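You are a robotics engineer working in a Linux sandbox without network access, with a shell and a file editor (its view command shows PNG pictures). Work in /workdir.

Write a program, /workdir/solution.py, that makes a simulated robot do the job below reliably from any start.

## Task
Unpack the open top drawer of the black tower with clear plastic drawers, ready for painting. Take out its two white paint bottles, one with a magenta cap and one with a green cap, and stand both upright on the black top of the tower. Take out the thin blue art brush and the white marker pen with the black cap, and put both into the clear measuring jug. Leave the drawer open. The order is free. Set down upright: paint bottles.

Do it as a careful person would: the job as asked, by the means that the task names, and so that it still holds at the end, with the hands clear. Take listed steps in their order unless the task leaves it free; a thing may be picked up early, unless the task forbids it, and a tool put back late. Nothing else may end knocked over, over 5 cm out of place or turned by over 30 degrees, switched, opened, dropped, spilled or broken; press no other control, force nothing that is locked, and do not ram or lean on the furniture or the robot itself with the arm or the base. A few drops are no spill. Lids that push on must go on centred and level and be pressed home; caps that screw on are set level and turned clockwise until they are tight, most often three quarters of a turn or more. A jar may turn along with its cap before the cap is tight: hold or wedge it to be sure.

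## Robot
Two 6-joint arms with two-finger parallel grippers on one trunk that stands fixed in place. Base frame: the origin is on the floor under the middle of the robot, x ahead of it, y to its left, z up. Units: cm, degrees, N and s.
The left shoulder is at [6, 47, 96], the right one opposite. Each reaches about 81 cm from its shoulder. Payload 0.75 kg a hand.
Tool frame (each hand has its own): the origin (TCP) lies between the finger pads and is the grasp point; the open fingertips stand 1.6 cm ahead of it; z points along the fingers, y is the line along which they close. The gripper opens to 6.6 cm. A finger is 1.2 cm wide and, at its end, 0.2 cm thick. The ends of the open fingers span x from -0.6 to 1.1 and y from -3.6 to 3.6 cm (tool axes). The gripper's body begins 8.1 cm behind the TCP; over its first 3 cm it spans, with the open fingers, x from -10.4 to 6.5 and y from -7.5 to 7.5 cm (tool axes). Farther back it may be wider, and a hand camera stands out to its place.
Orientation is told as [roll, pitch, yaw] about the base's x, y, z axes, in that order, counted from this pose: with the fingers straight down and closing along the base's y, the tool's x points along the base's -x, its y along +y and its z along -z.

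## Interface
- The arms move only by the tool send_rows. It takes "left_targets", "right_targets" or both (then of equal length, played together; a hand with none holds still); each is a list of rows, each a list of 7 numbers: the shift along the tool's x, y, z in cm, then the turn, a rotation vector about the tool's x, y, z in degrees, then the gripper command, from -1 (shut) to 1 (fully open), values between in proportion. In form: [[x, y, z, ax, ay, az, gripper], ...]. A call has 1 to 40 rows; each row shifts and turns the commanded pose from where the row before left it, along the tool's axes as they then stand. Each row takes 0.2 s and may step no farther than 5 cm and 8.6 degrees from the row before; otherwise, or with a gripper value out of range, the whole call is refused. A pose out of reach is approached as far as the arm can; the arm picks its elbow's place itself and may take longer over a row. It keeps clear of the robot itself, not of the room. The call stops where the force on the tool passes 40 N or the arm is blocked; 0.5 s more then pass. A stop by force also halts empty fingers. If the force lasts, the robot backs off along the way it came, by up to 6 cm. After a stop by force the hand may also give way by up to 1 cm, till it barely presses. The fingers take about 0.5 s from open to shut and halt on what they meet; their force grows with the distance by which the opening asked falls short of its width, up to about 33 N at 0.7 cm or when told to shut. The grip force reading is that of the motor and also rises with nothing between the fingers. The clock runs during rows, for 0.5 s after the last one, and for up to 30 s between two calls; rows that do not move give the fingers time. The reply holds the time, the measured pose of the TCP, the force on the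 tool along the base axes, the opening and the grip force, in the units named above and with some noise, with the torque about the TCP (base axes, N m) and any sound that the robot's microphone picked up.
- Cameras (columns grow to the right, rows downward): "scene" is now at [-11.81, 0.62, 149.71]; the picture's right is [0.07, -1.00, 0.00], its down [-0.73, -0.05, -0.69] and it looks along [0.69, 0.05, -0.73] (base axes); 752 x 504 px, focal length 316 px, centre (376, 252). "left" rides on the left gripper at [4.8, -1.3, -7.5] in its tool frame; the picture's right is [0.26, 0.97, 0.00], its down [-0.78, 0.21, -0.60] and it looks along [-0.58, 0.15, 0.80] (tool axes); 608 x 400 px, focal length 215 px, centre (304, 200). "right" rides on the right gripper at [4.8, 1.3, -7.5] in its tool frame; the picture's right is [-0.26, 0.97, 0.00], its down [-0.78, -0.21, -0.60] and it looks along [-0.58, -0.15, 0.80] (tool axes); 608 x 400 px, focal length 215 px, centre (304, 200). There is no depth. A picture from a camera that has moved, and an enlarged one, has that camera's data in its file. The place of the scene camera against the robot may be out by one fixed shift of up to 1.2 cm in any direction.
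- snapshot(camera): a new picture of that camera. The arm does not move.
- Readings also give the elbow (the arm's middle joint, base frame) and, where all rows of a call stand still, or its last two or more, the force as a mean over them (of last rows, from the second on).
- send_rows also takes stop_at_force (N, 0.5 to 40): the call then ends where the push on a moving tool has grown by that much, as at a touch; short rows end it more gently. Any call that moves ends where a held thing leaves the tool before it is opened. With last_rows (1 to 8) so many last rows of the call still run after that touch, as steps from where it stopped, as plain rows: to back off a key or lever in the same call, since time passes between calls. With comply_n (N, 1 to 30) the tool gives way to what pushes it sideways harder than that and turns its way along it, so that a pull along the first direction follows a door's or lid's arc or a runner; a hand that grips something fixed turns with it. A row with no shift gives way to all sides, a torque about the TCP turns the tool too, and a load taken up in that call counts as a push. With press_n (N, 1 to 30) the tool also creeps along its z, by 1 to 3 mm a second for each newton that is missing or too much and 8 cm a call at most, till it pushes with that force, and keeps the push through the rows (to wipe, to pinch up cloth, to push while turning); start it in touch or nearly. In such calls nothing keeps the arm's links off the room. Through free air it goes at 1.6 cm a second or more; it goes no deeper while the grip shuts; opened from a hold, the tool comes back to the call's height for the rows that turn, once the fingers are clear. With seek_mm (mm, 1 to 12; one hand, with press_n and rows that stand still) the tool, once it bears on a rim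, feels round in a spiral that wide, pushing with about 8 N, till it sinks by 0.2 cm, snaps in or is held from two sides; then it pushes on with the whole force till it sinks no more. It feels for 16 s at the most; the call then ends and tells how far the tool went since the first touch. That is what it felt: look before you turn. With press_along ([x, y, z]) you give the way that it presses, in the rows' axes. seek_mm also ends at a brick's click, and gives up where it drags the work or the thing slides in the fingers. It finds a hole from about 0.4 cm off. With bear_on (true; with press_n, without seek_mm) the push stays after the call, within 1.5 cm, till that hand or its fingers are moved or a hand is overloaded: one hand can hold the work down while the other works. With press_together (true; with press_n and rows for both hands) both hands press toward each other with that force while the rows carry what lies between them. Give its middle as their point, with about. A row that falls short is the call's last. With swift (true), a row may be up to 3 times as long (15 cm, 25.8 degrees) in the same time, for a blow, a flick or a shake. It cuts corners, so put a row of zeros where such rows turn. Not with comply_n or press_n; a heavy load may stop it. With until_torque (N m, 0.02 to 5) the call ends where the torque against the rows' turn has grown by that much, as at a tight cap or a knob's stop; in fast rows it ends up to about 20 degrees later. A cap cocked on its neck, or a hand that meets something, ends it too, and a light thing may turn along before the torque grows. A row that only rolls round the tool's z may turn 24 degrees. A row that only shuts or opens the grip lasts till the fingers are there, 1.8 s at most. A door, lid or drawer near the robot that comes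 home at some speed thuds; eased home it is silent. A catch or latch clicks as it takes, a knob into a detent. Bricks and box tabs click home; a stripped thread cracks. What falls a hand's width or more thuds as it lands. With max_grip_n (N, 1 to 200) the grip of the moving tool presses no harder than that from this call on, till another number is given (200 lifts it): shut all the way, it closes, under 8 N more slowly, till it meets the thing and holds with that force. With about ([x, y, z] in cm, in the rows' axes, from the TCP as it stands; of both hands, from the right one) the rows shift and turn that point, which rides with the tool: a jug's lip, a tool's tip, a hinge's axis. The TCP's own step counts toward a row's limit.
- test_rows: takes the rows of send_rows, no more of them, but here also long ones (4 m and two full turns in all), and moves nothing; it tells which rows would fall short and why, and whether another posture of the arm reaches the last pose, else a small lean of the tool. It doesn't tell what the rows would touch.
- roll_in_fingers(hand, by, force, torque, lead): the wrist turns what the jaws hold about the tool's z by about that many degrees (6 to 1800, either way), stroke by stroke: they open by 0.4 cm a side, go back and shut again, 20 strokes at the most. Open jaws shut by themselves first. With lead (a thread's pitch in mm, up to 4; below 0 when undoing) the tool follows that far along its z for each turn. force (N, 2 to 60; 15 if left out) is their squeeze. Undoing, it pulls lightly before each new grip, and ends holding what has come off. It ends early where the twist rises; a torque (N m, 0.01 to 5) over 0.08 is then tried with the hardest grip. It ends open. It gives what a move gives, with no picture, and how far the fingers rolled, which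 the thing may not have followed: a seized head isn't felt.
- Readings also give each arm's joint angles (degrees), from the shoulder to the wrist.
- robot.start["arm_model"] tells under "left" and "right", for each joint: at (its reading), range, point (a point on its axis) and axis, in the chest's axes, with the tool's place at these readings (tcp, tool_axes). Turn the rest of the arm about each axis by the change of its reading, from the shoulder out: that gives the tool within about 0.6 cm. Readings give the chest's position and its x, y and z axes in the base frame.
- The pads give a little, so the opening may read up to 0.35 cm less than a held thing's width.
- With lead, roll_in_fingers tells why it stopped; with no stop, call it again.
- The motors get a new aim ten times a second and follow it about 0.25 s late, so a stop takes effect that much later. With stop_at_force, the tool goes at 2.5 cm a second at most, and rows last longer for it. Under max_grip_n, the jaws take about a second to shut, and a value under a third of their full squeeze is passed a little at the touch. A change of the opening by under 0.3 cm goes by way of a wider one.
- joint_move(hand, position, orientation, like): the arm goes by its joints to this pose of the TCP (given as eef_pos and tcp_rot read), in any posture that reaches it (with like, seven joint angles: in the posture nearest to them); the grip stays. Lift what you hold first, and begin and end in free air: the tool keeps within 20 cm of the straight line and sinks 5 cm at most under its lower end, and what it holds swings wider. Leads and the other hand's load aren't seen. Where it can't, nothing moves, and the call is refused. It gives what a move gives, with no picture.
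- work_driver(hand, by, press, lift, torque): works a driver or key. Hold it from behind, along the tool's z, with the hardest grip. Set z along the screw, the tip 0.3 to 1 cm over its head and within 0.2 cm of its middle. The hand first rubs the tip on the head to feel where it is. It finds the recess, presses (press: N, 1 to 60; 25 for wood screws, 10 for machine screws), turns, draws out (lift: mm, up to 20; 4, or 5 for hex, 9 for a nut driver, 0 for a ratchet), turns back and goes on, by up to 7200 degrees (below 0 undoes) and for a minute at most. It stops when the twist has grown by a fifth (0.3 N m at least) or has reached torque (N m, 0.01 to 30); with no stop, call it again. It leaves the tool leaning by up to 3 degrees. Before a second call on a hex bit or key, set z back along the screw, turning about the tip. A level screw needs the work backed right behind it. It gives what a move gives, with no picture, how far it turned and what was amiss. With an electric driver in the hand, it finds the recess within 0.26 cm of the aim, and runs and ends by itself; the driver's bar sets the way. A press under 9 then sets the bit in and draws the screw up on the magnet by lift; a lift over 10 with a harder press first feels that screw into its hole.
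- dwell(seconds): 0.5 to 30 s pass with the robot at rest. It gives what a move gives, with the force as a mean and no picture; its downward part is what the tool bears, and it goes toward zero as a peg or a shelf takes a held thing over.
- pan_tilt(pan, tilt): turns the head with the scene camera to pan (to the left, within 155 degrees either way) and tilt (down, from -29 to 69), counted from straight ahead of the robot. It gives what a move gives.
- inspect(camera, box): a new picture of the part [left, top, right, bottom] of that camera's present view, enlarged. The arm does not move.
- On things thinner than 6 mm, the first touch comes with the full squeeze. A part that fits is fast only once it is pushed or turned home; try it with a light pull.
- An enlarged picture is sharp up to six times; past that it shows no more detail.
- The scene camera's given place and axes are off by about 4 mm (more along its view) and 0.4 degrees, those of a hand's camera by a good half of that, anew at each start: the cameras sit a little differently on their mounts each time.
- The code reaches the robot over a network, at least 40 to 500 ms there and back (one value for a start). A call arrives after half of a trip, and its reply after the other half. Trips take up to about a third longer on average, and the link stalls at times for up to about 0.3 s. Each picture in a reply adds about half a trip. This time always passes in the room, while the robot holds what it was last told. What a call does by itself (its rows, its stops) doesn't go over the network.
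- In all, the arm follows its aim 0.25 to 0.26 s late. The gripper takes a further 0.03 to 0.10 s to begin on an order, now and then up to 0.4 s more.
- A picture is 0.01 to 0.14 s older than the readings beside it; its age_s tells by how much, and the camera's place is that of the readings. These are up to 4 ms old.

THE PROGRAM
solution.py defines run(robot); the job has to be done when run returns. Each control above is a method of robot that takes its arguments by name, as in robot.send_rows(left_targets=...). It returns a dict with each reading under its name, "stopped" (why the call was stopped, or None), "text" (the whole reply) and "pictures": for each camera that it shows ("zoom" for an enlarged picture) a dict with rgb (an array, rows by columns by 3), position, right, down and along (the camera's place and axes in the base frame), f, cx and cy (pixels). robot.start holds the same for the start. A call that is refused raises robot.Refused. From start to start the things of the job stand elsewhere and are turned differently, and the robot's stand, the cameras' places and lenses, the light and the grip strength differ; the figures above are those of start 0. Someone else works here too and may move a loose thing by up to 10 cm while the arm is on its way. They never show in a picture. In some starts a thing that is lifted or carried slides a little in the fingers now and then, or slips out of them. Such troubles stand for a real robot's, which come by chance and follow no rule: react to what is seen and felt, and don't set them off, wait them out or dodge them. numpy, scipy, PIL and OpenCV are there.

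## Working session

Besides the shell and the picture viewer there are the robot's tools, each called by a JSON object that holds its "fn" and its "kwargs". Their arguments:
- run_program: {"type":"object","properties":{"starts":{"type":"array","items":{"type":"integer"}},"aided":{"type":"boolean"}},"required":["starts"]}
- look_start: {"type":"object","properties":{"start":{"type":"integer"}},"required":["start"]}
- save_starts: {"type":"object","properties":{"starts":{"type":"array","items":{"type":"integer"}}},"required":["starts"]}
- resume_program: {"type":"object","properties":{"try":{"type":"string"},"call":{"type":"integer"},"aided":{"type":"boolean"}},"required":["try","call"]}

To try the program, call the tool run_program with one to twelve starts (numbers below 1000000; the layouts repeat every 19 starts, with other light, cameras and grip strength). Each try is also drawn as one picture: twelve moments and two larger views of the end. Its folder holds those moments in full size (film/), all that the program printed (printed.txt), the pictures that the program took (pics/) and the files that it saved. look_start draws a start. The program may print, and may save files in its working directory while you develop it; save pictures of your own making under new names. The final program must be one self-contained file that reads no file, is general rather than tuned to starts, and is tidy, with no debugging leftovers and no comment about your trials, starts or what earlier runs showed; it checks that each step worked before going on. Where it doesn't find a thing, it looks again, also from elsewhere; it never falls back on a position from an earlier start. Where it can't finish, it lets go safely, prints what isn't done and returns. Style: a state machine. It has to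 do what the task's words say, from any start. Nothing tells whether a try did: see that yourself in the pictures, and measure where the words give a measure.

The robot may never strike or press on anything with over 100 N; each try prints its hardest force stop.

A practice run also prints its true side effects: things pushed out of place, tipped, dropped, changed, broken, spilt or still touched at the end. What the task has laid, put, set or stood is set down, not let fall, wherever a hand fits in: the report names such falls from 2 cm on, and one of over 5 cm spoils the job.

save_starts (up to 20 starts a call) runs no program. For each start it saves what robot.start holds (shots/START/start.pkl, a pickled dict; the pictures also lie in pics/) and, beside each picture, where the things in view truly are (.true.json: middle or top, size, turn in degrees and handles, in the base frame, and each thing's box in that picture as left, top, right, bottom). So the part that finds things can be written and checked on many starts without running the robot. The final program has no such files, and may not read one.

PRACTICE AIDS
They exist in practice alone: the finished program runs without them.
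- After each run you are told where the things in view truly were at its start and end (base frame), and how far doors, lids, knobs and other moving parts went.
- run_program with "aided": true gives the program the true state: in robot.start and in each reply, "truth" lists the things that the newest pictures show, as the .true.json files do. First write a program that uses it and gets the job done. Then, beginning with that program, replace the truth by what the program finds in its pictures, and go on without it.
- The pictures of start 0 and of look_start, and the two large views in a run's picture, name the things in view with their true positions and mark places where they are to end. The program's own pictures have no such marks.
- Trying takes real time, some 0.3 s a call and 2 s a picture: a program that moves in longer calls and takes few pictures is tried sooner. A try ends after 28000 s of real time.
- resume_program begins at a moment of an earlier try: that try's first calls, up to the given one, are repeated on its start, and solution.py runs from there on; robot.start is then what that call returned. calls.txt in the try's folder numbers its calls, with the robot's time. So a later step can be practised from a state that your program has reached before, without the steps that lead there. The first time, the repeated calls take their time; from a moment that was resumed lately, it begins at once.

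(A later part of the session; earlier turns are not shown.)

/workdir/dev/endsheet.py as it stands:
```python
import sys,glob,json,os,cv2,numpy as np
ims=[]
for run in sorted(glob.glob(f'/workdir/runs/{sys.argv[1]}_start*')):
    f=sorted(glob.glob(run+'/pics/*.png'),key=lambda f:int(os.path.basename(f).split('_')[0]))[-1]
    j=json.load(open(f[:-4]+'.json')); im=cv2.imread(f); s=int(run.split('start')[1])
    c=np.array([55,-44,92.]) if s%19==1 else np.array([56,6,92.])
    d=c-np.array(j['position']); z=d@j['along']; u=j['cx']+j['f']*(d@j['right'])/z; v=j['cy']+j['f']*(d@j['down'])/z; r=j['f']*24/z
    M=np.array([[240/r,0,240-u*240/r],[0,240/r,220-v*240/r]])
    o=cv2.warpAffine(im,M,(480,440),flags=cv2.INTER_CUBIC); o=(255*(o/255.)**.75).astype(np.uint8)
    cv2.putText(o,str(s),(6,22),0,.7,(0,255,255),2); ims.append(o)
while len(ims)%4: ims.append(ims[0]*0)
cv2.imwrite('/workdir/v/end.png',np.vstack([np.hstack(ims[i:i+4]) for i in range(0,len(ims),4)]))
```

View /workdir/v/end.png

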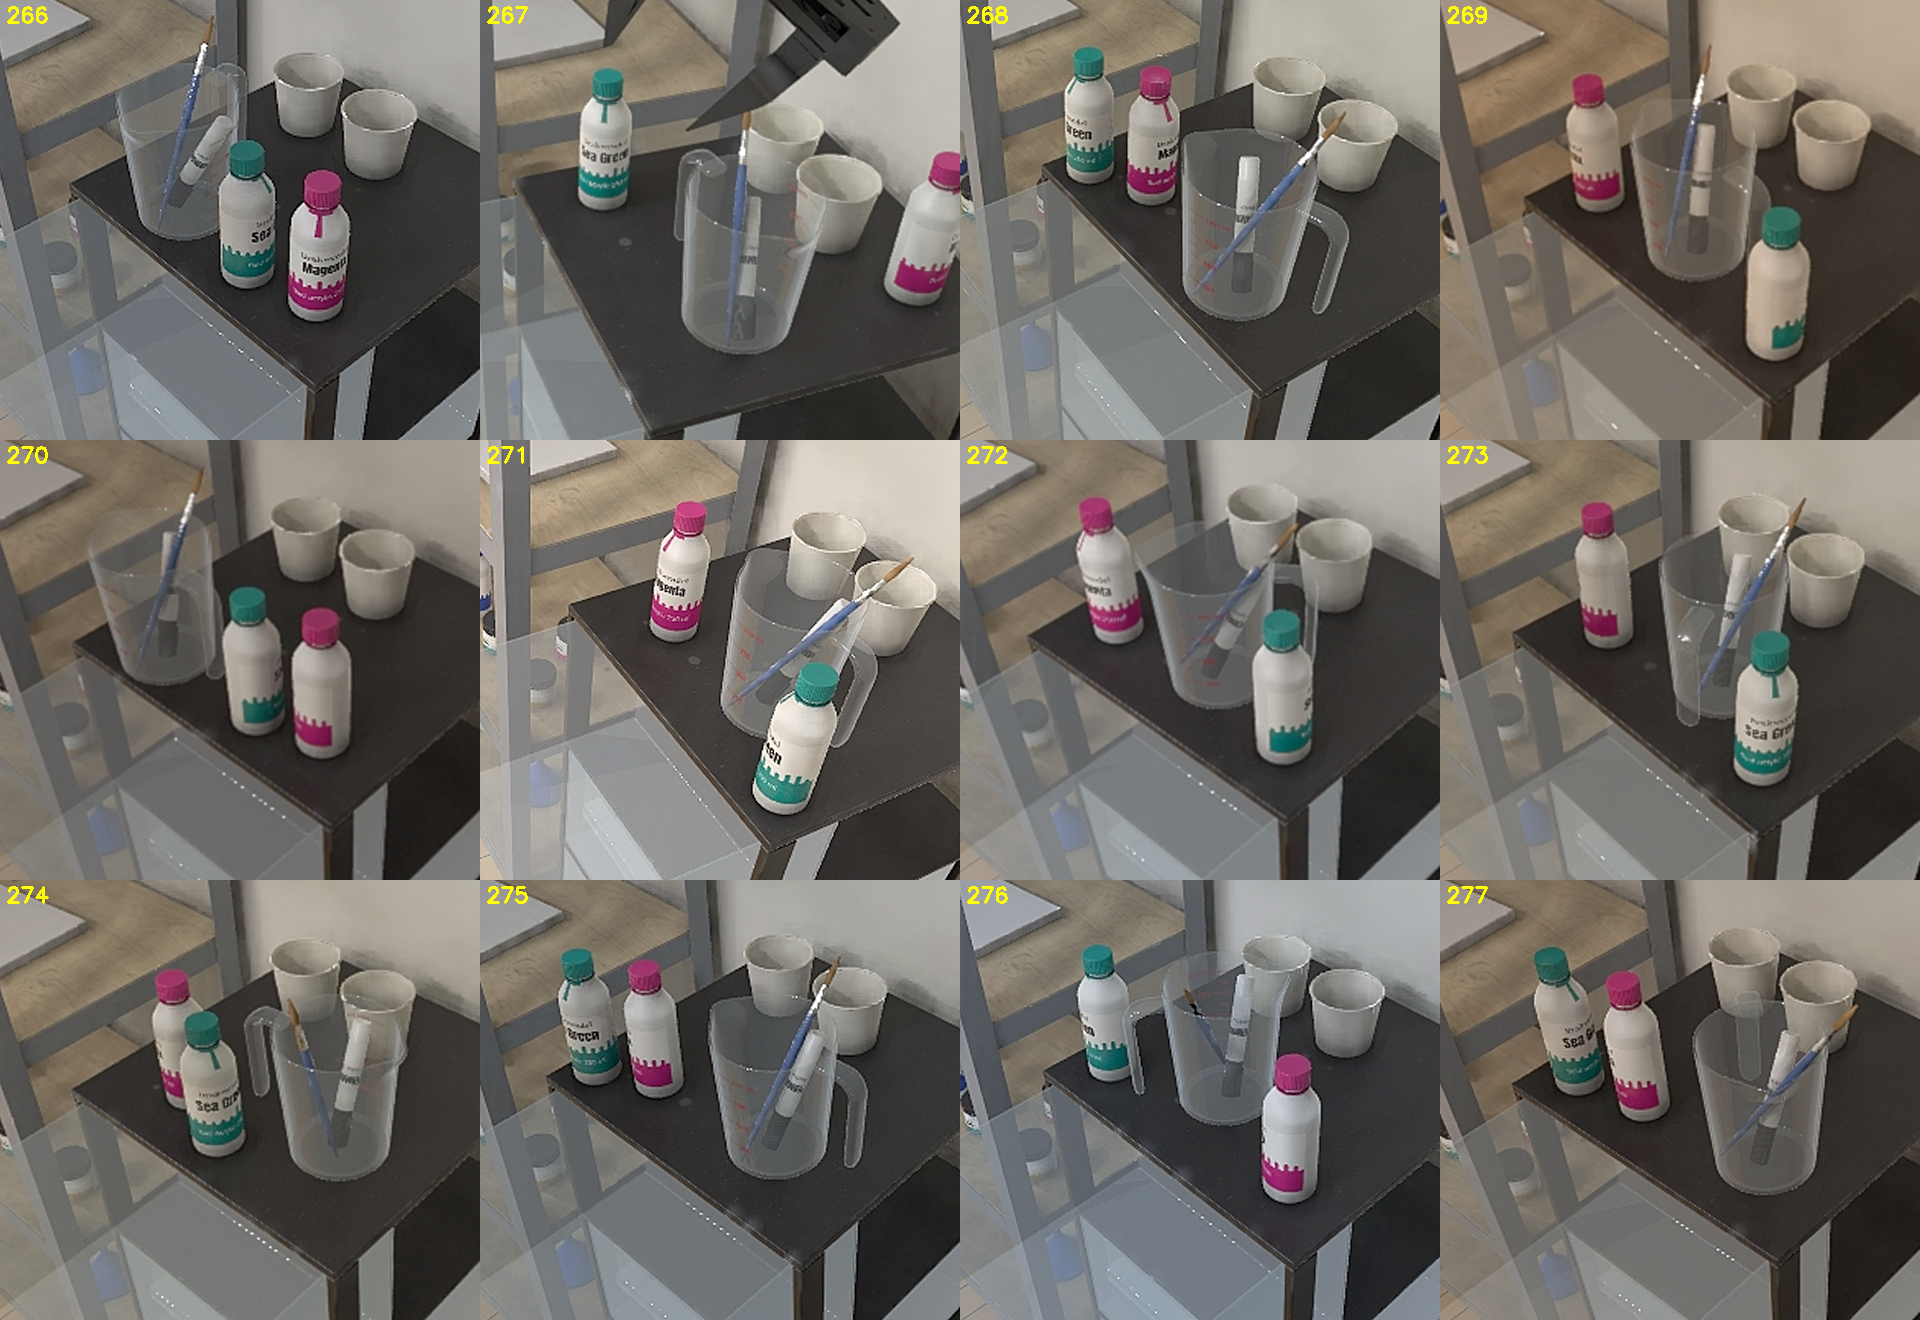

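{"fn": "run_program", "kwargs": {"starts": [278,279,280,281,282,283,284,285,286,287,288,289]}}

```text
start 278: the program ran to its end; ended at 516 s after 193 calls; force stops 0; side effects: none; picture: runs/034_start278/film.png
truly, at the start (base frame, cm): magenta paint bottle middle [42.4, 7.1, 73.9], turned -70.0 degrees; plastic drawer tower top top [66.0, -2.3, 88.0], turned -135.0 degrees; sea green paint bottle middle [56.4, 24.0, 73.9], turned 175.0 degrees; art brush middle [58.0, 14.9, 67.0], turned 38.0 degrees; measuring jug middle [60.0, 3.3, 95.2], turned -143.0 degrees; marker pen middle [34.7, 20.5, 67.5], turned 135.0 degrees
truly, at the end (base frame, cm): magenta paint bottle middle [66.2, 16.2, 95.4], turned -44.0 degrees; sea green paint bottle middle [47.5, -1.9, 95.4], turned 145.0 degrees; art brush middle [63.3, 5.7, 97.9], turned -4.0 degrees; measuring jug middle [60.0, 3.3, 95.2], turned -143.0 degrees; marker pen middle [62.7, 2.9, 95.1], turned 20.0 degrees; lid middle [66.2, 16.2, 102.2], turned -44.0 degrees; lid middle [47.5, -1.9, 102.2], turned 145.0 degrees; tower's top drawer middle [45.5, 18.1, 72.9], slid to 28.06 (shut 0.0, open 30.4); marker cap middle [60.4, 3.8, 90.7], turned 20.0 degrees
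truly, parts that move: tower's top drawer slides from 0 (shut) to 304 (open) mm: 280 at the start, 279.9 to 299 on the way, 280.6 at the end; tower's second drawer slides from 0 (shut) to 304 (open) mm: 0 at the start, 0 to 0 on the way, 0 at the end; tower's third drawer slides from 0 (shut) to 304 (open) mm: 0 at the start, 0 to 0 on the way, 0 at the end
All four things are in their places.

start 279: the program ran to its end; ended at 505 s after 187 calls; force stops 0; side effects: none; picture: runs/034_start279/film.png
truly, at the start (base frame, cm): magenta paint bottle middle [40.2, 4.8, 73.9], turned 74.0 degrees; plastic drawer tower top top [66.0, -2.3, 88.0], turned -135.0 degrees; sea green paint bottle middle [54.2, 30.1, 73.9], turned -57.0 degrees; art brush middle [58.1, 15.2, 67.0], turned 66.0 degrees; measuring jug middle [51.9, -1.3, 95.2], turned -100.0 degrees; marker pen middle [34.7, 20.5, 67.5], turned 135.0 degrees
truly, at the end (base frame, cm): magenta paint bottle middle [64.1, 11.8, 95.4], turned 119.0 degrees; sea green paint bottle middle [65.8, 19.5, 95.4], turned -139.0 degrees; art brush middle [51.2, -1.5, 97.7], turned -104.0 degrees; measuring jug middle [51.9, -1.3, 95.2], turned -100.0 degrees; marker pen middle [53.2, -1.4, 95.0], turned 25.0 degrees; lid middle [65.8, 19.5, 102.2], turned -139.0 degrees; lid middle [64.1, 11.8, 102.2], turned 119.0 degrees; tower's top drawer middle [45.5, 18.2, 72.9], slid to 28.19 (shut 0.0, open 30.4); marker cap middle [51.6, 0.5, 90.6], turned 25.0 degrees
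truly, parts that move: tower's top drawer slides from 0 (shut) to 304 (open) mm: 280 at the start, 279.4 to 299.3 on the way, 281.9 at the end; tower's second drawer slides from 0 (shut) to 304 (open) mm: 0 at the start, 0 to 0 on the way, 0 at the end; tower's third drawer slides from 0 (shut) to 304 (open) mm: 0 at the start, 0 to 0 on the way, 0 at the end
All four things are in their places.

start 280: the program ran to its end; ended at 353 s after 130 calls; force stops 0; side effects: none; picture: runs/034_start280/film.png
truly, at the start (base frame, cm): magenta paint bottle middle [32.4, 10.1, 73.9], turned 51.0 degrees; plastic drawer tower top top [66.0, -2.3, 88.0], turned -135.0 degrees; sea green paint bottle middle [44.0, 36.3, 73.9], turned -154.0 degrees; art brush middle [49.4, 10.0, 67.0], turned 82.0 degrees; measuring jug middle [55.8, -0.3, 95.2], turned -68.0 degrees; marker pen middle [34.7, 20.5, 67.5], turned 135.0 degrees; lid middle [32.4, 10.1, 80.8], turned 51.0 degrees
truly, at the end (base frame, cm): magenta paint bottle middle [63.2, 13.3, 95.4], turned 137.0 degrees; plastic drawer tower top top [66.0, -2.3, 88.0], turned -135.0 degrees; sea green paint bottle middle [44.7, -2.4, 95.4], turned 75.0 degrees; art brush middle [55.7, -0.7, 97.7], turned -67.0 degrees; measuring jug middle [55.8, -0.3, 95.2], turned -68.0 degrees; marker pen middle [56.7, -0.2, 95.0], turned 49.0 degrees; lid middle [44.7, -2.4, 102.2], turned 75.0 degrees; lid middle [63.2, 13.3, 102.2], turned 137.0 degrees; marker cap middle [54.6, 1.1, 90.6], turned 49.0 degrees; tower's top drawer middle [45.7, 18.0, 72.9], slid to 27.89 (shut 0.0, open 30.4)
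truly, parts that move: tower's top drawer slides from 0 (shut) to 304 (open) mm: 280 at the start, 278.9 to 280.1 on the way, 278.9 at the end; tower's second drawer slides from 0 (shut) to 304 (open) mm: 0 at the start, 0 to 0 on the way, 0 at the end
All four things are in their places.

start 281: the program ran to its end; ended at 503 s after 182 calls; force stops 0; side effects: none; picture: runs/034_start281/film.png
truly, at the start (base frame, cm): magenta paint bottle middle [40.1, 3.3, 73.9], turned 44.0 degrees; plastic drawer tower top top [66.0, -2.3, 88.0], turned -135.0 degrees; sea green paint bottle middle [45.9, 34.3, 73.9], turned 68.0 degrees; art brush middle [50.8, 11.1, 67.0], turned -15.0 degrees; measuring jug middle [49.8, -2.0, 95.2], turned -173.0 degrees; marker pen middle [34.7, 20.5, 67.5], turned 135.0 degrees
truly, at the end (base frame, cm): magenta paint bottle middle [61.5, 9.3, 95.4], turned 78.0 degrees; plastic drawer tower top top [66.0, -2.3, 88.0], turned -135.0 degrees; sea green paint bottle middle [66.4, 16.8, 95.4], turned -58.0 degrees; art brush middle [52.7, -2.9, 97.7], turned -37.0 degrees; measuring jug middle [49.8, -2.0, 95.2], turned -173.0 degrees; marker pen middle [51.2, -3.8, 95.1], turned 20.0 degrees; lid middle [66.4, 16.8, 102.2], turned -58.0 degrees; lid middle [61.5, 9.3, 102.2], turned 78.0 degrees; tower's top drawer middle [45.6, 18.1, 72.9], slid to 28.04 (shut 0.0, open 30.4); marker cap middle [51.5, -1.5, 90.6], turned 20.0 degrees
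truly, parts that move: tower's top drawer slides from 0 (shut) to 304 (open) mm: 280 at the start, 278.5 to 298.6 on the way, 280.4 at the end; tower's second drawer slides from 0 (shut) to 304 (open) mm: 0 at the start, 0 to 0 on the way, 0 at the end
All four things are in their places.

start 282: the program ran to its end; ended at 321 s after 130 calls; force stops 0; side effects: none; picture: runs/034_start282/film.png
truly, at the start (base frame, cm): magenta paint bottle middle [38.5, 7.2, 73.9], turned 10.0 degrees; plastic drawer tower top top [66.0, -2.3, 88.0], turned -135.0 degrees; sea green paint bottle middle [46.7, 37.1, 73.9], turned -157.0 degrees; art brush middle [52.8, 14.0, 67.0], turned 151.0 degrees; measuring jug middle [64.6, 12.3, 95.2], turned -152.0 degrees; marker pen middle [34.7, 20.5, 67.5], turned 135.0 degrees; lid middle [38.5, 7.2, 80.8], turned 10.0 degrees
truly, at the end (base frame, cm): magenta paint bottle middle [49.0, -2.6, 95.4], turned 48.0 degrees; sea green paint bottle middle [53.4, 3.3, 95.4], turned 87.0 degrees; art brush middle [68.0, 15.5, 97.6], turned 7.0 degrees; measuring jug middle [64.6, 12.3, 95.2], turned -152.0 degrees; marker pen middle [67.7, 11.7, 95.2], turned 61.0 degrees; lid middle [53.4, 3.3, 102.2], turned 87.0 degrees; marker cap middle [66.5, 13.4, 90.6], turned 61.0 degrees; tower's top drawer middle [45.7, 17.9, 72.9], slid to 27.8 (shut 0.0, open 30.4); lid middle [49.0, -2.6, 102.2], turned 48.0 degrees
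truly, parts that move: tower's top drawer slides from 0 (shut) to 304 (open) mm: 280 at the start, 278 to 280 on the way, 278 at the end; tower's second drawer slides from 0 (shut) to 304 (open) mm: 0 at the start, 0 to 0 on the way, 0 at the end
All four things are in their places.

start 283: the program ran to its end; ended at 384 s after 148 calls; force stops 0; side effects: none; picture: runs/034_start283/film.png
truly, at the start (base frame, cm): magenta paint bottle middle [35.8, 6.4, 73.9], turned -33.0 degrees; plastic drawer tower top top [66.0, -2.3, 88.0], turned -135.0 degrees; sea green paint bottle middle [47.0, 19.4, 73.9], turned 11.0 degrees; art brush middle [57.8, 13.5, 67.0], turned -154.0 degrees; measuring jug middle [56.5, 2.6, 95.2], turned 174.0 degrees; marker pen middle [34.7, 20.5, 67.5], turned 135.0 degrees; lid middle [35.8, 6.4, 80.8], turned -33.0 degrees
truly, at the end (base frame, cm): magenta paint bottle middle [64.5, 14.7, 95.4], turned 23.0 degrees; plastic drawer tower top top [66.0, -2.3, 88.0], turned -135.0 degrees; sea green paint bottle middle [46.6, -2.9, 95.4], turned -15.0 degrees; art brush middle [58.6, 0.7, 97.8], turned -79.0 degrees; measuring jug middle [56.5, 2.6, 95.2], turned 174.0 degrees; marker pen middle [59.4, 0.9, 95.2], turned 31.0 degrees; lid middle [64.5, 14.7, 102.2], turned 23.0 degrees; lid middle [46.6, -2.9, 102.2], turned -15.0 degrees; tower's top drawer middle [45.9, 17.8, 72.9], slid to 27.6 (shut 0.0, open 30.4); marker cap middle [57.8, 2.4, 90.6], turned 31.0 degrees
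truly, parts that move: tower's top drawer slides from 0 (shut) to 304 (open) mm: 280 at the start, 276 to 280 on the way, 276 at the end; tower's second drawer slides from 0 (shut) to 304 (open) mm: 0 at the start, 0 to 0 on the way, 0 at the end; tower's third drawer slides from 0 (shut) to 304 (open) mm: 0 at the start, 0 to 0 on the way, 0 at the end
carry: stopped in row 14 (left hand): the held thing left the tool; the commanded pose is now the measured one
All four things are in their places.

start 284: the program ran to its end; ended at 429 s after 163 calls; force stops 0; side effects: none; picture: runs/034_start284/film.png
truly, at the start (base frame, cm): magenta paint bottle middle [42.5, 12.9, 73.9], turned 63.0 degrees; sea green paint bottle middle [54.3, 22.8, 73.9], turned -60.0 degrees; art brush middle [40.6, 5.4, 67.0], turned 127.0 degrees; measuring jug middle [50.7, -0.9, 95.2], turned -60.0 degrees; marker pen middle [34.7, 20.5, 67.5], turned 135.0 degrees
truly, at the end (base frame, cm): magenta paint bottle middle [61.2, 10.5, 95.4], turned 94.0 degrees; plastic drawer tower top top [66.0, -2.3, 88.0], turned -135.0 degrees; sea green paint bottle middle [66.3, 17.0, 95.4], turned -128.0 degrees; art brush middle [48.8, 2.3, 97.7], turned 88.0 degrees; measuring jug middle [50.7, -0.9, 95.2], turned -60.0 degrees; marker pen middle [50.4, -1.4, 95.0], turned 18.0 degrees; lid middle [61.2, 10.5, 102.2], turned 94.0 degrees; lid middle [66.3, 17.0, 102.2], turned -128.0 degrees; marker cap middle [50.2, 1.1, 90.6], turned 18.0 degrees; tower's top drawer middle [45.7, 18.0, 72.9], slid to 27.86 (shut 0.0, open 30.4)
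truly, parts that move: tower's top drawer slides from 0 (shut) to 304 (open) mm: 280 at the start, 278.6 to 280.1 on the way, 278.6 at the end; tower's second drawer slides from 0 (shut) to 304 (open) mm: 0 at the start, 0 to 0 on the way, 0 at the end
carry: stopped in row 9 (left hand): the held thing left the tool; the commanded pose is now the measured one
take: the green paint bottle has left the fingers
survey: stopped in row 1 (left hand): the held thing left the tool; the commanded pose is now the measured one
take_aim: the art brush is not where it was
All four things are in their places.

start 285: the program ran to its end; ended at 370 s after 131 calls; force stops 0; side effects: none; picture: runs/034_start285/film.png
truly, at the start (base frame, cm): magenta paint bottle middle [37.8, 4.4, 73.9], turned -125.0 degrees; plastic drawer tower top top [66.0, -2.3, 88.0], turned -135.0 degrees; sea green paint bottle middle [47.9, 33.7, 73.9], turned 80.0 degrees; art brush middle [50.1, 23.3, 67.0], turned 133.0 degrees; measuring jug middle [63.2, 10.8, 95.2], turned -33.0 degrees; marker pen middle [34.7, 20.5, 67.5], turned 135.0 degrees
truly, at the end (base frame, cm): magenta paint bottle middle [48.7, -2.2, 95.4], turned -81.0 degrees; sea green paint bottle middle [53.1, 4.2, 95.4], turned -13.0 degrees; art brush middle [63.8, 11.8, 97.8], turned -13.0 degrees; measuring jug middle [63.2, 10.8, 95.2], turned -33.0 degrees; marker pen middle [63.3, 10.4, 95.0], turned 39.0 degrees; lid middle [53.1, 4.2, 102.2], turned -13.0 degrees; marker cap middle [61.4, 12.0, 90.6], turned 39.0 degrees; lid middle [48.7, -2.2, 102.2], turned -81.0 degrees; tower's top drawer middle [45.7, 17.9, 72.9], slid to 27.85 (shut 0.0, open 30.4)
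truly, parts that move: tower's top drawer slides from 0 (shut) to 304 (open) mm: 280 at the start, 278.5 to 280 on the way, 278.5 at the end; tower's second drawer slides from 0 (shut) to 304 (open) mm: 0 at the start, 0 to 0 on the way, 0 at the end
All four things are in their places.

start 286: the program ran to its end; ended at 584 s after 200 calls; force stops 0; side effects: none; picture: runs/034_start286/film.png
truly, at the start (base frame, cm): magenta paint bottle middle [44.2, -28.7, 73.9], turned -67.0 degrees; sea green paint bottle middle [63.0, -22.3, 73.9], turned -117.0 degrees; art brush middle [55.5, -19.9, 67.0], turned 90.0 degrees; measuring jug middle [47.0, -41.8, 95.2], turned 8.0 degrees; marker pen middle [49.1, -10.0, 67.5], turned 90.0 degrees; lid middle [44.2, -28.7, 80.8], turned -67.0 degrees
truly, at the end (base frame, cm): magenta paint bottle middle [43.6, -60.4, 95.4], turned -27.0 degrees; plastic drawer tower top top [55.0, -48.3, 88.0], turned -180.0 degrees; sea green paint bottle middle [66.0, -37.2, 95.4], turned -124.0 degrees; art brush middle [43.2, -37.9, 99.5], turned 100.0 degrees; measuring jug middle [47.1, -41.8, 95.2], turned 9.0 degrees; marker pen middle [46.7, -41.4, 94.0], turned -52.0 degrees; marker cap middle [48.7, -39.9, 98.4], turned -52.0 degrees; lid middle [43.6, -60.4, 102.2], turned -27.0 degrees; lid middle [66.0, -37.2, 102.2], turned -124.0 degrees
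truly, parts that move: tower's top drawer slides from 0 (shut) to 304 (open) mm: 280 at the start, 280 to 301.9 on the way, 282.2 at the end; tower's second drawer slides from 0 (shut) to 304 (open) mm: 0 at the start, 0 to 0 on the way, 0 at the end
All four things are in their places.

start 287: the program ran to its end; ended at 340 s after 132 calls; force stops 0; side effects: none; picture: runs/034_start287/film.png
truly, at the start (base frame, cm): magenta paint bottle middle [42.9, 5.9, 73.9], turned -29.0 degrees; plastic drawer tower top top [66.0, -2.3, 88.0], turned -135.0 degrees; sea green paint bottle middle [42.4, 35.3, 73.9], turned 2.0 degrees; art brush middle [54.0, 14.2, 67.0], turned 108.0 degrees; measuring jug middle [50.4, 0.2, 95.2], turned -121.0 degrees; marker pen middle [34.7, 20.5, 67.5], turned 135.0 degrees; lid middle [42.4, 35.3, 80.8], turned 2.0 degrees
truly, at the end (base frame, cm): magenta paint bottle middle [63.7, 11.5, 95.4], turned -18.0 degrees; plastic drawer tower top top [66.0, -2.3, 88.0], turned -135.0 degrees; sea green paint bottle middle [66.4, 18.8, 95.4], turned -146.0 degrees; art brush middle [52.2, -0.1, 97.8], turned -60.0 degrees; measuring jug middle [50.5, 0.1, 95.2], turned -121.0 degrees; marker pen middle [52.8, 0.5, 95.0], turned 52.0 degrees; lid middle [63.7, 11.5, 102.2], turned -18.0 degrees; lid middle [66.4, 18.8, 102.2], turned -146.0 degrees; marker cap middle [50.6, 1.8, 90.6], turned 52.0 degrees; tower's top drawer middle [45.6, 18.0, 72.9], slid to 27.93 (shut 0.0, open 30.4)
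truly, parts that move: tower's top drawer slides from 0 (shut) to 304 (open) mm: 280 at the start, 279.3 to 280.1 on the way, 279.3 at the end; tower's second drawer slides from 0 (shut) to 304 (open) mm: 0 at the start, 0 to 0 on the way, 0 at the end
All four things are in their places.

start 288: the program ran to its end; ended at 457 s after 182 calls; force stops 0; side effects: none; picture: runs/034_start288/film.png
truly, at the start (base frame, cm): magenta paint bottle middle [37.5, 12.2, 73.9], turned 127.0 degrees; plastic drawer tower top top [66.0, -2.3, 88.0], turned -135.0 degrees; sea green paint bottle middle [44.0, 35.8, 73.9], turned 176.0 degrees; art brush middle [53.3, 16.5, 67.0], turned -13.0 degrees; measuring jug middle [56.9, 4.3, 95.2], turned -139.0 degrees; marker pen middle [34.7, 20.5, 67.5], turned 135.0 degrees; lid middle [37.5, 12.2, 80.8], turned 127.0 degrees
truly, at the end (base frame, cm): magenta paint bottle middle [65.9, 16.0, 95.4], turned -165.0 degrees; sea green paint bottle middle [45.8, -2.3, 95.4], turned 53.0 degrees; art brush middle [60.8, 5.5, 98.0], turned -43.0 degrees; measuring jug middle [56.9, 4.3, 95.2], turned -139.0 degrees; marker pen middle [59.9, 4.1, 95.2], turned 58.0 degrees; lid middle [65.9, 16.0, 102.2], turned -165.0 degrees; tower's top drawer middle [45.5, 18.2, 72.9], slid to 28.18 (shut 0.0, open 30.4); lid middle [45.8, -2.3, 102.2], turned 53.0 degrees; marker cap middle [57.9, 4.9, 90.6], turned 58.0 degrees
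truly, parts that move: tower's top drawer slides from 0 (shut) to 304 (open) mm: 280 at the start, 279.5 to 297.7 on the way, 281.8 at the end; tower's second drawer slides from 0 (shut) to 304 (open) mm: 0 at the start, 0 to 0 on the way, 0 at the end
All four things are in their places.

start 289: the program ran to its end; ended at 394 s after 140 calls; force stops 0; side effects: none; picture: runs/034_start289/film.png
truly, at the start (base frame, cm): magenta paint bottle middle [24.7, 18.5, 73.9], turned 21.0 degrees; plastic drawer tower top top [66.0, -2.3, 88.0], turned -135.0 degrees; sea green paint bottle middle [57.6, 22.3, 73.9], turned 57.0 degrees; art brush middle [47.3, 12.0, 67.0], turned 122.0 degrees; measuring jug middle [61.9, 13.2, 95.2], turned -141.0 degrees; marker pen middle [34.7, 20.5, 67.5], turned 135.0 degrees; lid middle [24.7, 18.5, 80.8], turned 21.0 degrees
truly, at the end (base frame, cm): magenta paint bottle middle [49.6, -2.3, 95.4], turned 143.0 degrees; sea green paint bottle middle [52.6, 4.2, 95.4], turned 25.0 degrees; art brush middle [63.9, 12.5, 97.7], turned -55.0 degrees; measuring jug middle [62.0, 13.2, 95.2], turned -141.0 degrees; marker pen middle [64.7, 12.9, 95.1], turned 65.0 degrees; lid middle [52.6, 4.2, 102.2], turned 25.0 degrees; marker cap middle [62.4, 13.6, 90.6], turned 65.0 degrees; tower's top drawer middle [45.6, 18.0, 72.9], slid to 27.98 (shut 0.0, open 30.4); lid middle [49.6, -2.3, 102.2], turned 143.0 degrees
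truly, parts that move: tower's top drawer slides from 0 (shut) to 304 (open) mm: 280 at the start, 279.5 to 280.7 on the way, 279.8 at the end; tower's second drawer slides from 0 (shut) to 304 (open) mm: 0 at the start, 0 to 0 on the way, 0 at the end
take: stopped in row 7 (left hand): the held thing left the tool; the commanded pose is now the measured one
All four things are in their places.
```

```bash
cd /workdir; python3 dev/endsheet.py 034; head -5 runs/034_start283/calls.txt | cut -c1-250; for s in 283 284 289; do echo == $s; cat runs/034_start$s/printed.txt; grep -n -i "left the tool\|thud\|stopped" runs/034_start$s/calls.txt | cut -c1-220; done; grep -il "thud" runs/03[34]_start*/calls.txt; ls runs/034_start283/pics | grep png | tr '\n' ' '; echo; ls runs/034_start284/pics | grep png | tr '\n' ' '; echo; ls runs/034_start289/pics | grep png | tr '\n' ' '
```

```text
1 11.4 s inspect
2 17.1 s send_rows
3 17.3 s snapshot
4 27.9 s send_rows
5 28.9 s send_rows
== 283
carry: stopped in row 14 (left hand): the held thing left the tool; the commanded pose is now the measured one
All four things are in their places.
== 284
carry: stopped in row 9 (left hand): the held thing left the tool; the commanded pose is now the measured one
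take: the green paint bottle has left the fingers
survey: stopped in row 1 (left hand): the held thing left the tool; the commanded pose is now the measured one
take_aim: the art brush is not where it was
All four things are in their places.
== 289
take: stopped in row 7 (left hand): the held thing left the tool; the commanded pose is now the measured one
All four things are in their places.
000_left.png 000_right.png 000_scene.png 001_zoom.png 005_left.png 009_left.png 015_left.png 018_zoom.png 019_zoom.png 024_left.png 035_zoom.png 036_zoom.png 041_left.png 049_left.png 050_zoom.png 052_left.png 053_zoom.png 070_zoom.png 071_zoom.png 075_left.png 082_left.png 083_zoom.png 086_left.png 087_zoom.png 101_zoom.png 102_zoom.png 106_left.png 124_left.png 125_zoom.png 127_left.png 128_zoom.png 131_left.png 132_zoom.png 142_zoom.png 143_zoom.png 147_left.png 163_left.png 164_zoom.png 167_left.png 168_zoom.png 170_left.png 171_zoom.png 180_zoom.png 181_zoom.png 
000_left.png 000_right.png 000_scene.png 001_zoom.png 005_left.png 008_left.png 013_left.png 017_zoom.png 018_zoom.png 023_left.png 034_zoom.png 035_zoom.png 039_left.png 047_left.png 048_zoom.png 050_left.png 051_zoom.png 067_zoom.png 068_zoom.png 074_left.png 084_zoom.png 085_zoom.png 089_left.png 097_left.png 098_zoom.png 100_left.png 101_zoom.png 116_zoom.png 117_zoom.png 121_left.png 139_left.png 140_zoom.png 142_left.png 143_zoom.png 145_left.png 146_zoom.png 156_zoom.png 157_zoom.png 160_left.png 164_zoom.png 165_zoom.png 168_left.png 179_left.png 180_zoom.png 183_left.png 184_zoom.png 186_left.png 187_zoom.png 196_zoom.png 197_zoom.png 
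000_left.png 000_right.png 000_scene.png 001_zoom.png 005_left.png 008_left.png 013_left.png 016_zoom.png 017_zoom.png 022_left.png 031_left.png 032_zoom.png 035_left.png 036_zoom.png 051_zoom.png 052_zoom.png 057_left.png 066_zoom.png 067_zoom.png 071_left.png 080_left.png 081_zoom.png 084_left.png 085_zoom.png 100_zoom.png 101_zoom.png 105_left.png 117_left.png 118_zoom.png 121_left.png 122_zoom.png 124_left.png 125_zoom.png 134_zoom.png 135_zoom.png 139_left.png 154_left.png 155_zoom.png 158_left.png 159_zoom.png 161_left.png 162_zoom.png 171_zoom.png 172_zoom.png 
```

```bash
cd /workdir; python3 - <<'EOF'
import cv2,numpy as np
L=[(283,'019_zoom'),(283,'036_zoom'),(284,'035_zoom'),(284,'085_zoom'),(284,'157_zoom'),(284,'165_zoom'),(289,'052_zoom'),(289,'067_zoom')]
ims=[]
for s,n in L:
    im=cv2.imread(f'runs/034_start{s}/pics/{n}.png'); h,w=im.shape[:2]; im=im[:, int(w*.12):int(w*.88)]
    im=cv2.resize(im,(480,424),interpolation=cv2.INTER_AREA); im=(255*(im/255.)**.8).astype(np.uint8)
    cv2.putText(im,f'{s} {n}',(6,22),0,.7,(0,255,255),2); ims.append(im)
cv2.imwrite('v/slips.png',np.vstack([np.hstack(ims[:4]),np.hstack(ims[4:])]))
EOF
```

```text
(no output)
```

View /workdir/v/end.png

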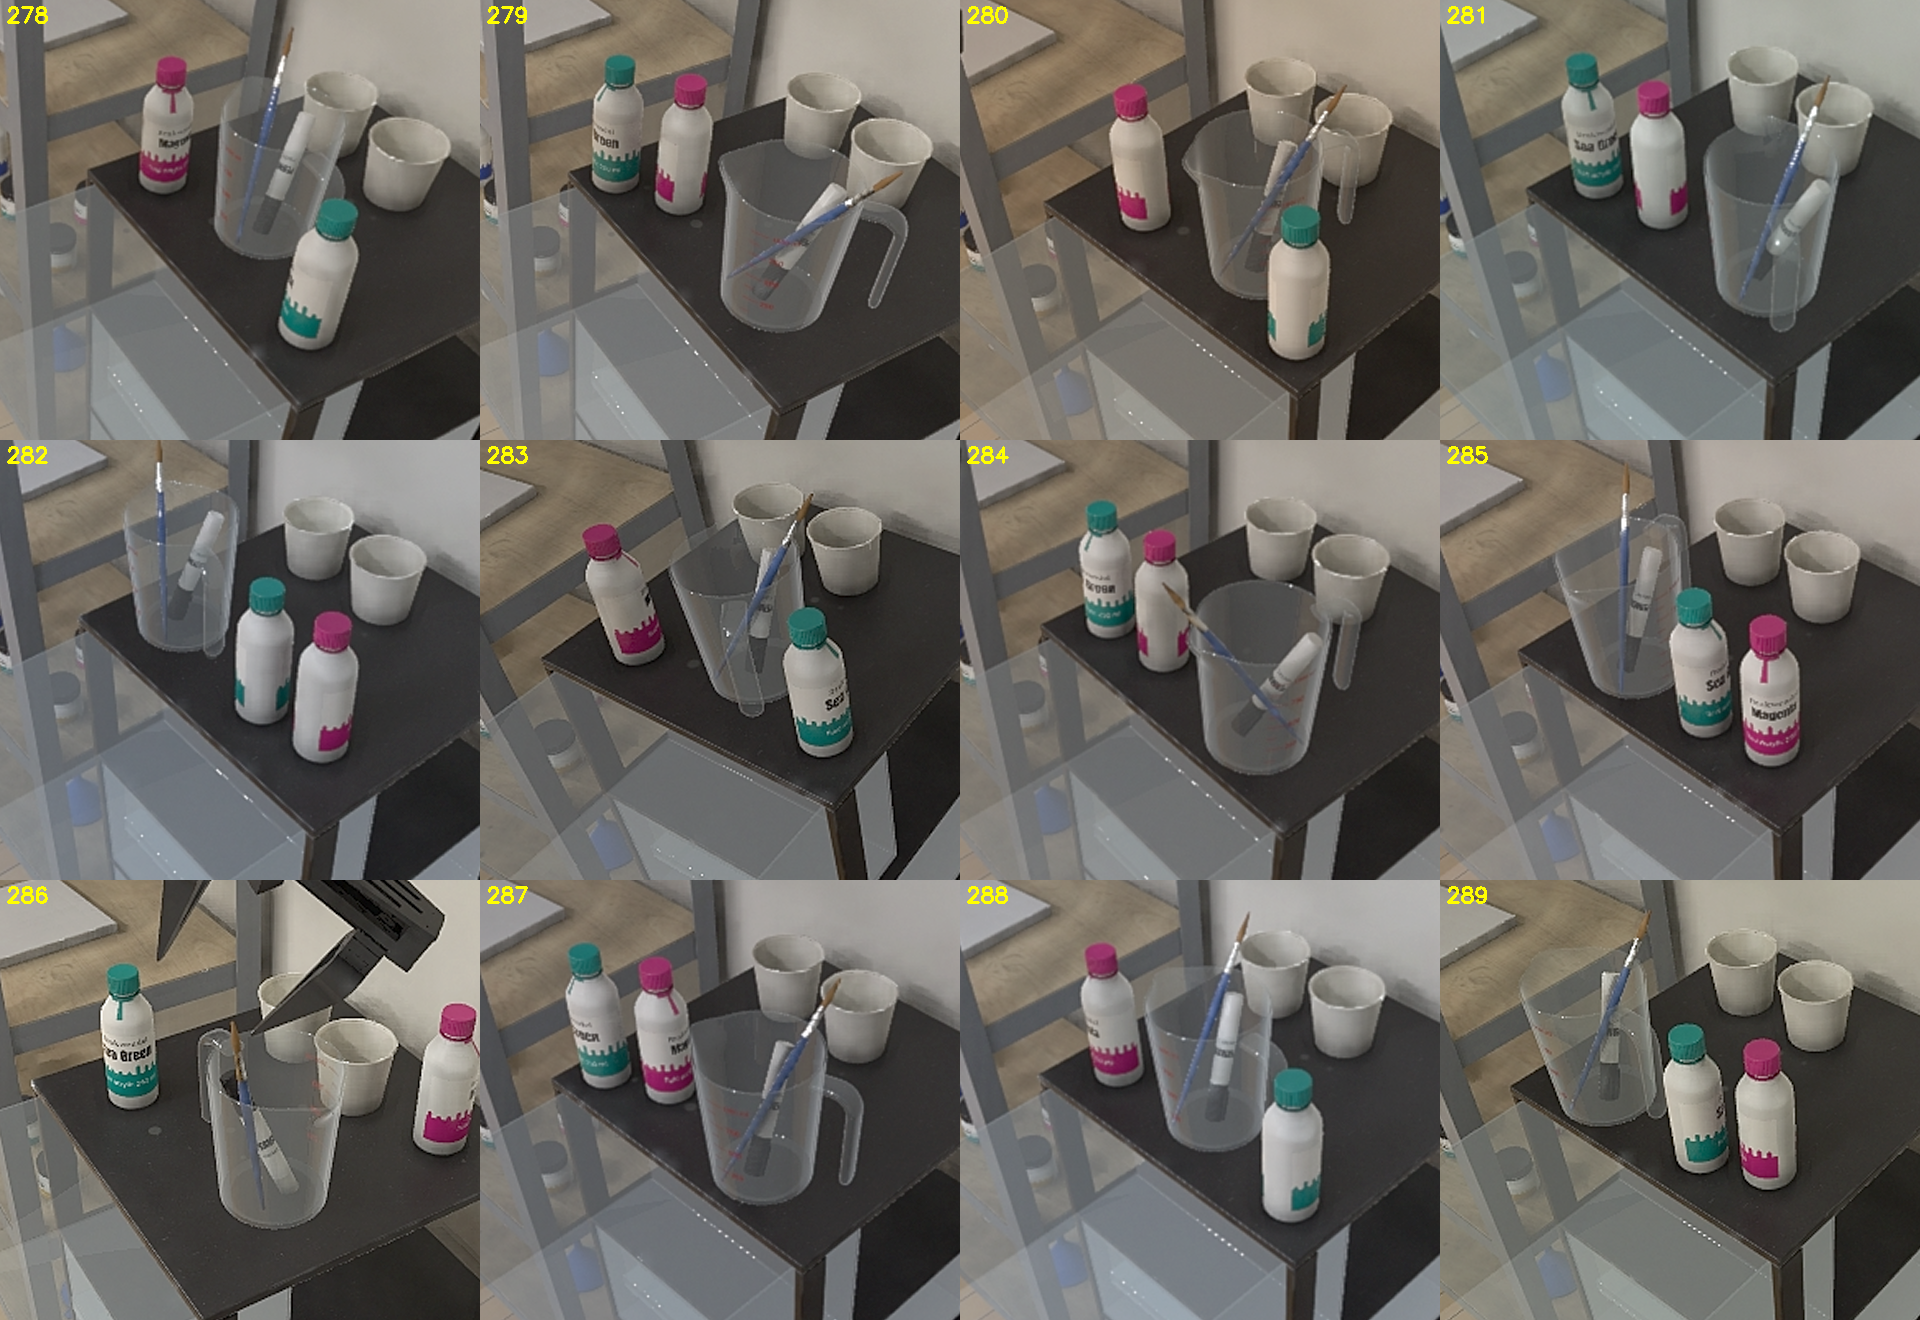

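View /workdir/v/slips.png

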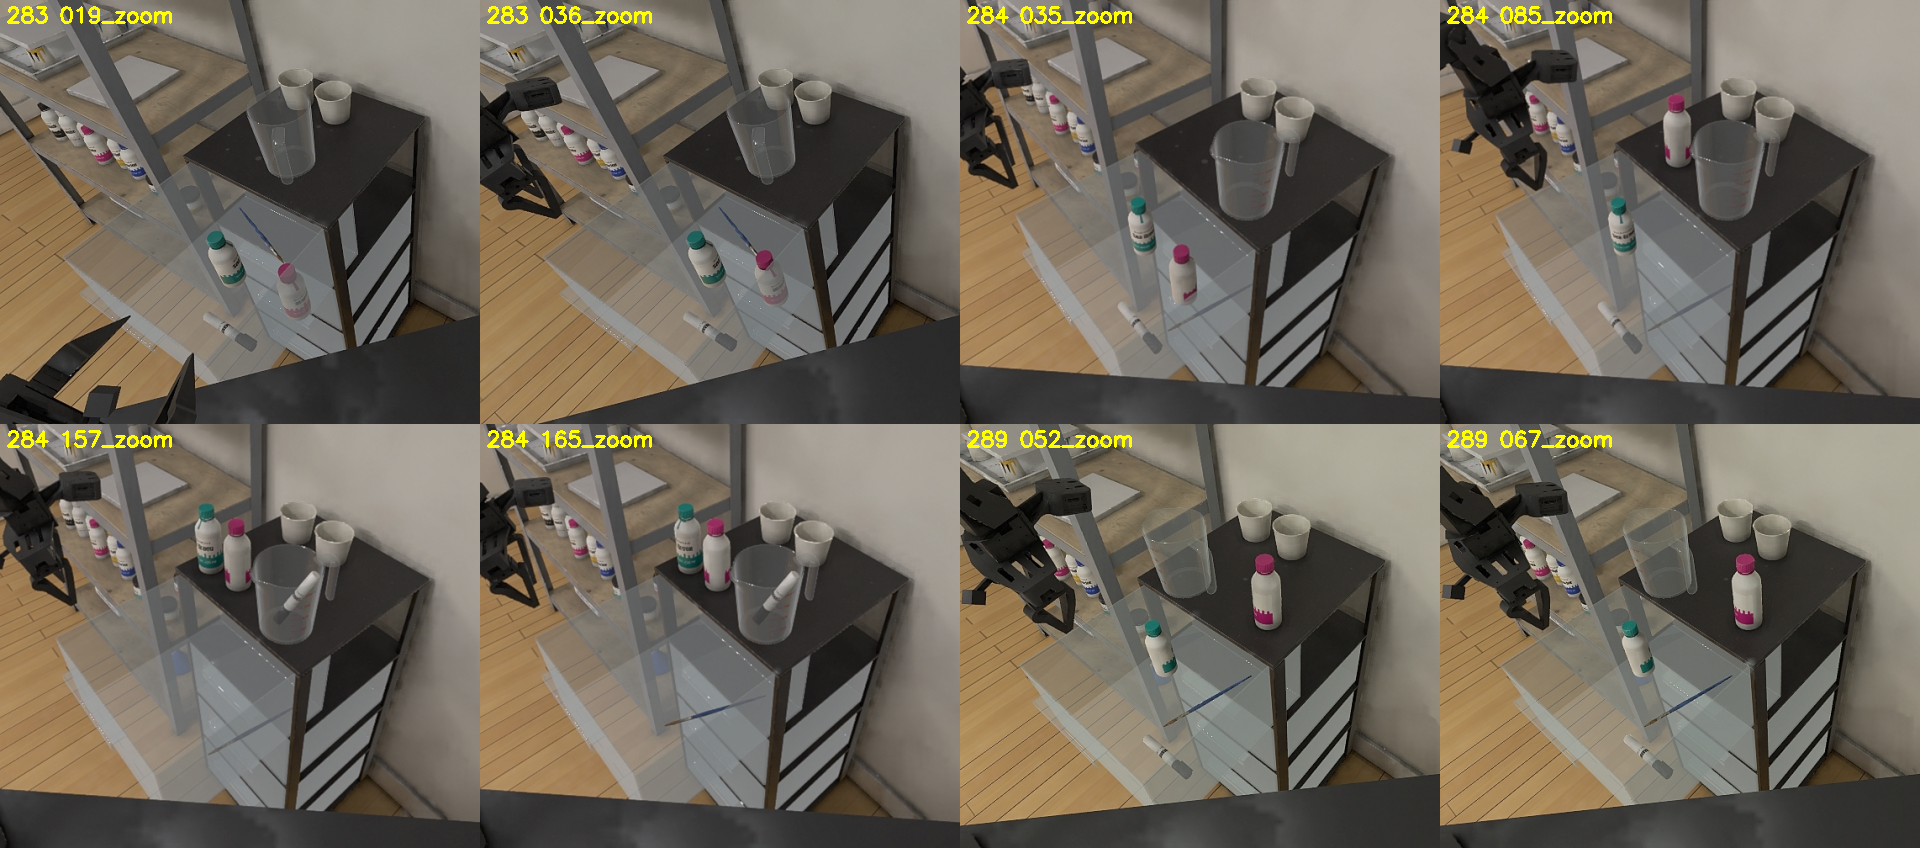

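```bash
cd /workdir; cmp solution.py runs/034_start289/solution.py && cmp solution.py runs/033_start266/solution.py && echo "solution.py is the file that was run"; grep -n "^import\|^from" solution.py; cat runs/03[34]_start*/printed.txt | sort | uniq -c
```

```text
solution.py is the file that was run
6:from copy import copy
7:from dataclasses import dataclass, replace
9:import cv2
10:import numpy as np
11:from scipy.sparse import csr_matrix
12:from scipy.sparse.csgraph import dijkstra
13:from scipy.spatial import cKDTree
14:from scipy.spatial.transform import Rotation
     24 All four things are in their places.
      1 carry: stopped in row 14 (left hand): the held thing left the tool; the commanded pose is now the measured one
      1 carry: stopped in row 9 (left hand): the held thing left the tool; the commanded pose is now the measured one
      1 survey: stopped in row 1 (left hand): the held thing left the tool; the commanded pose is now the measured one
      1 take: stopped in row 7 (left hand): the held thing left the tool; the commanded pose is now the measured one
      1 take: the fingers have missed the art brush
      1 take: the green paint bottle has left the fingers
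      2 take_aim: the art brush is not where it was
```

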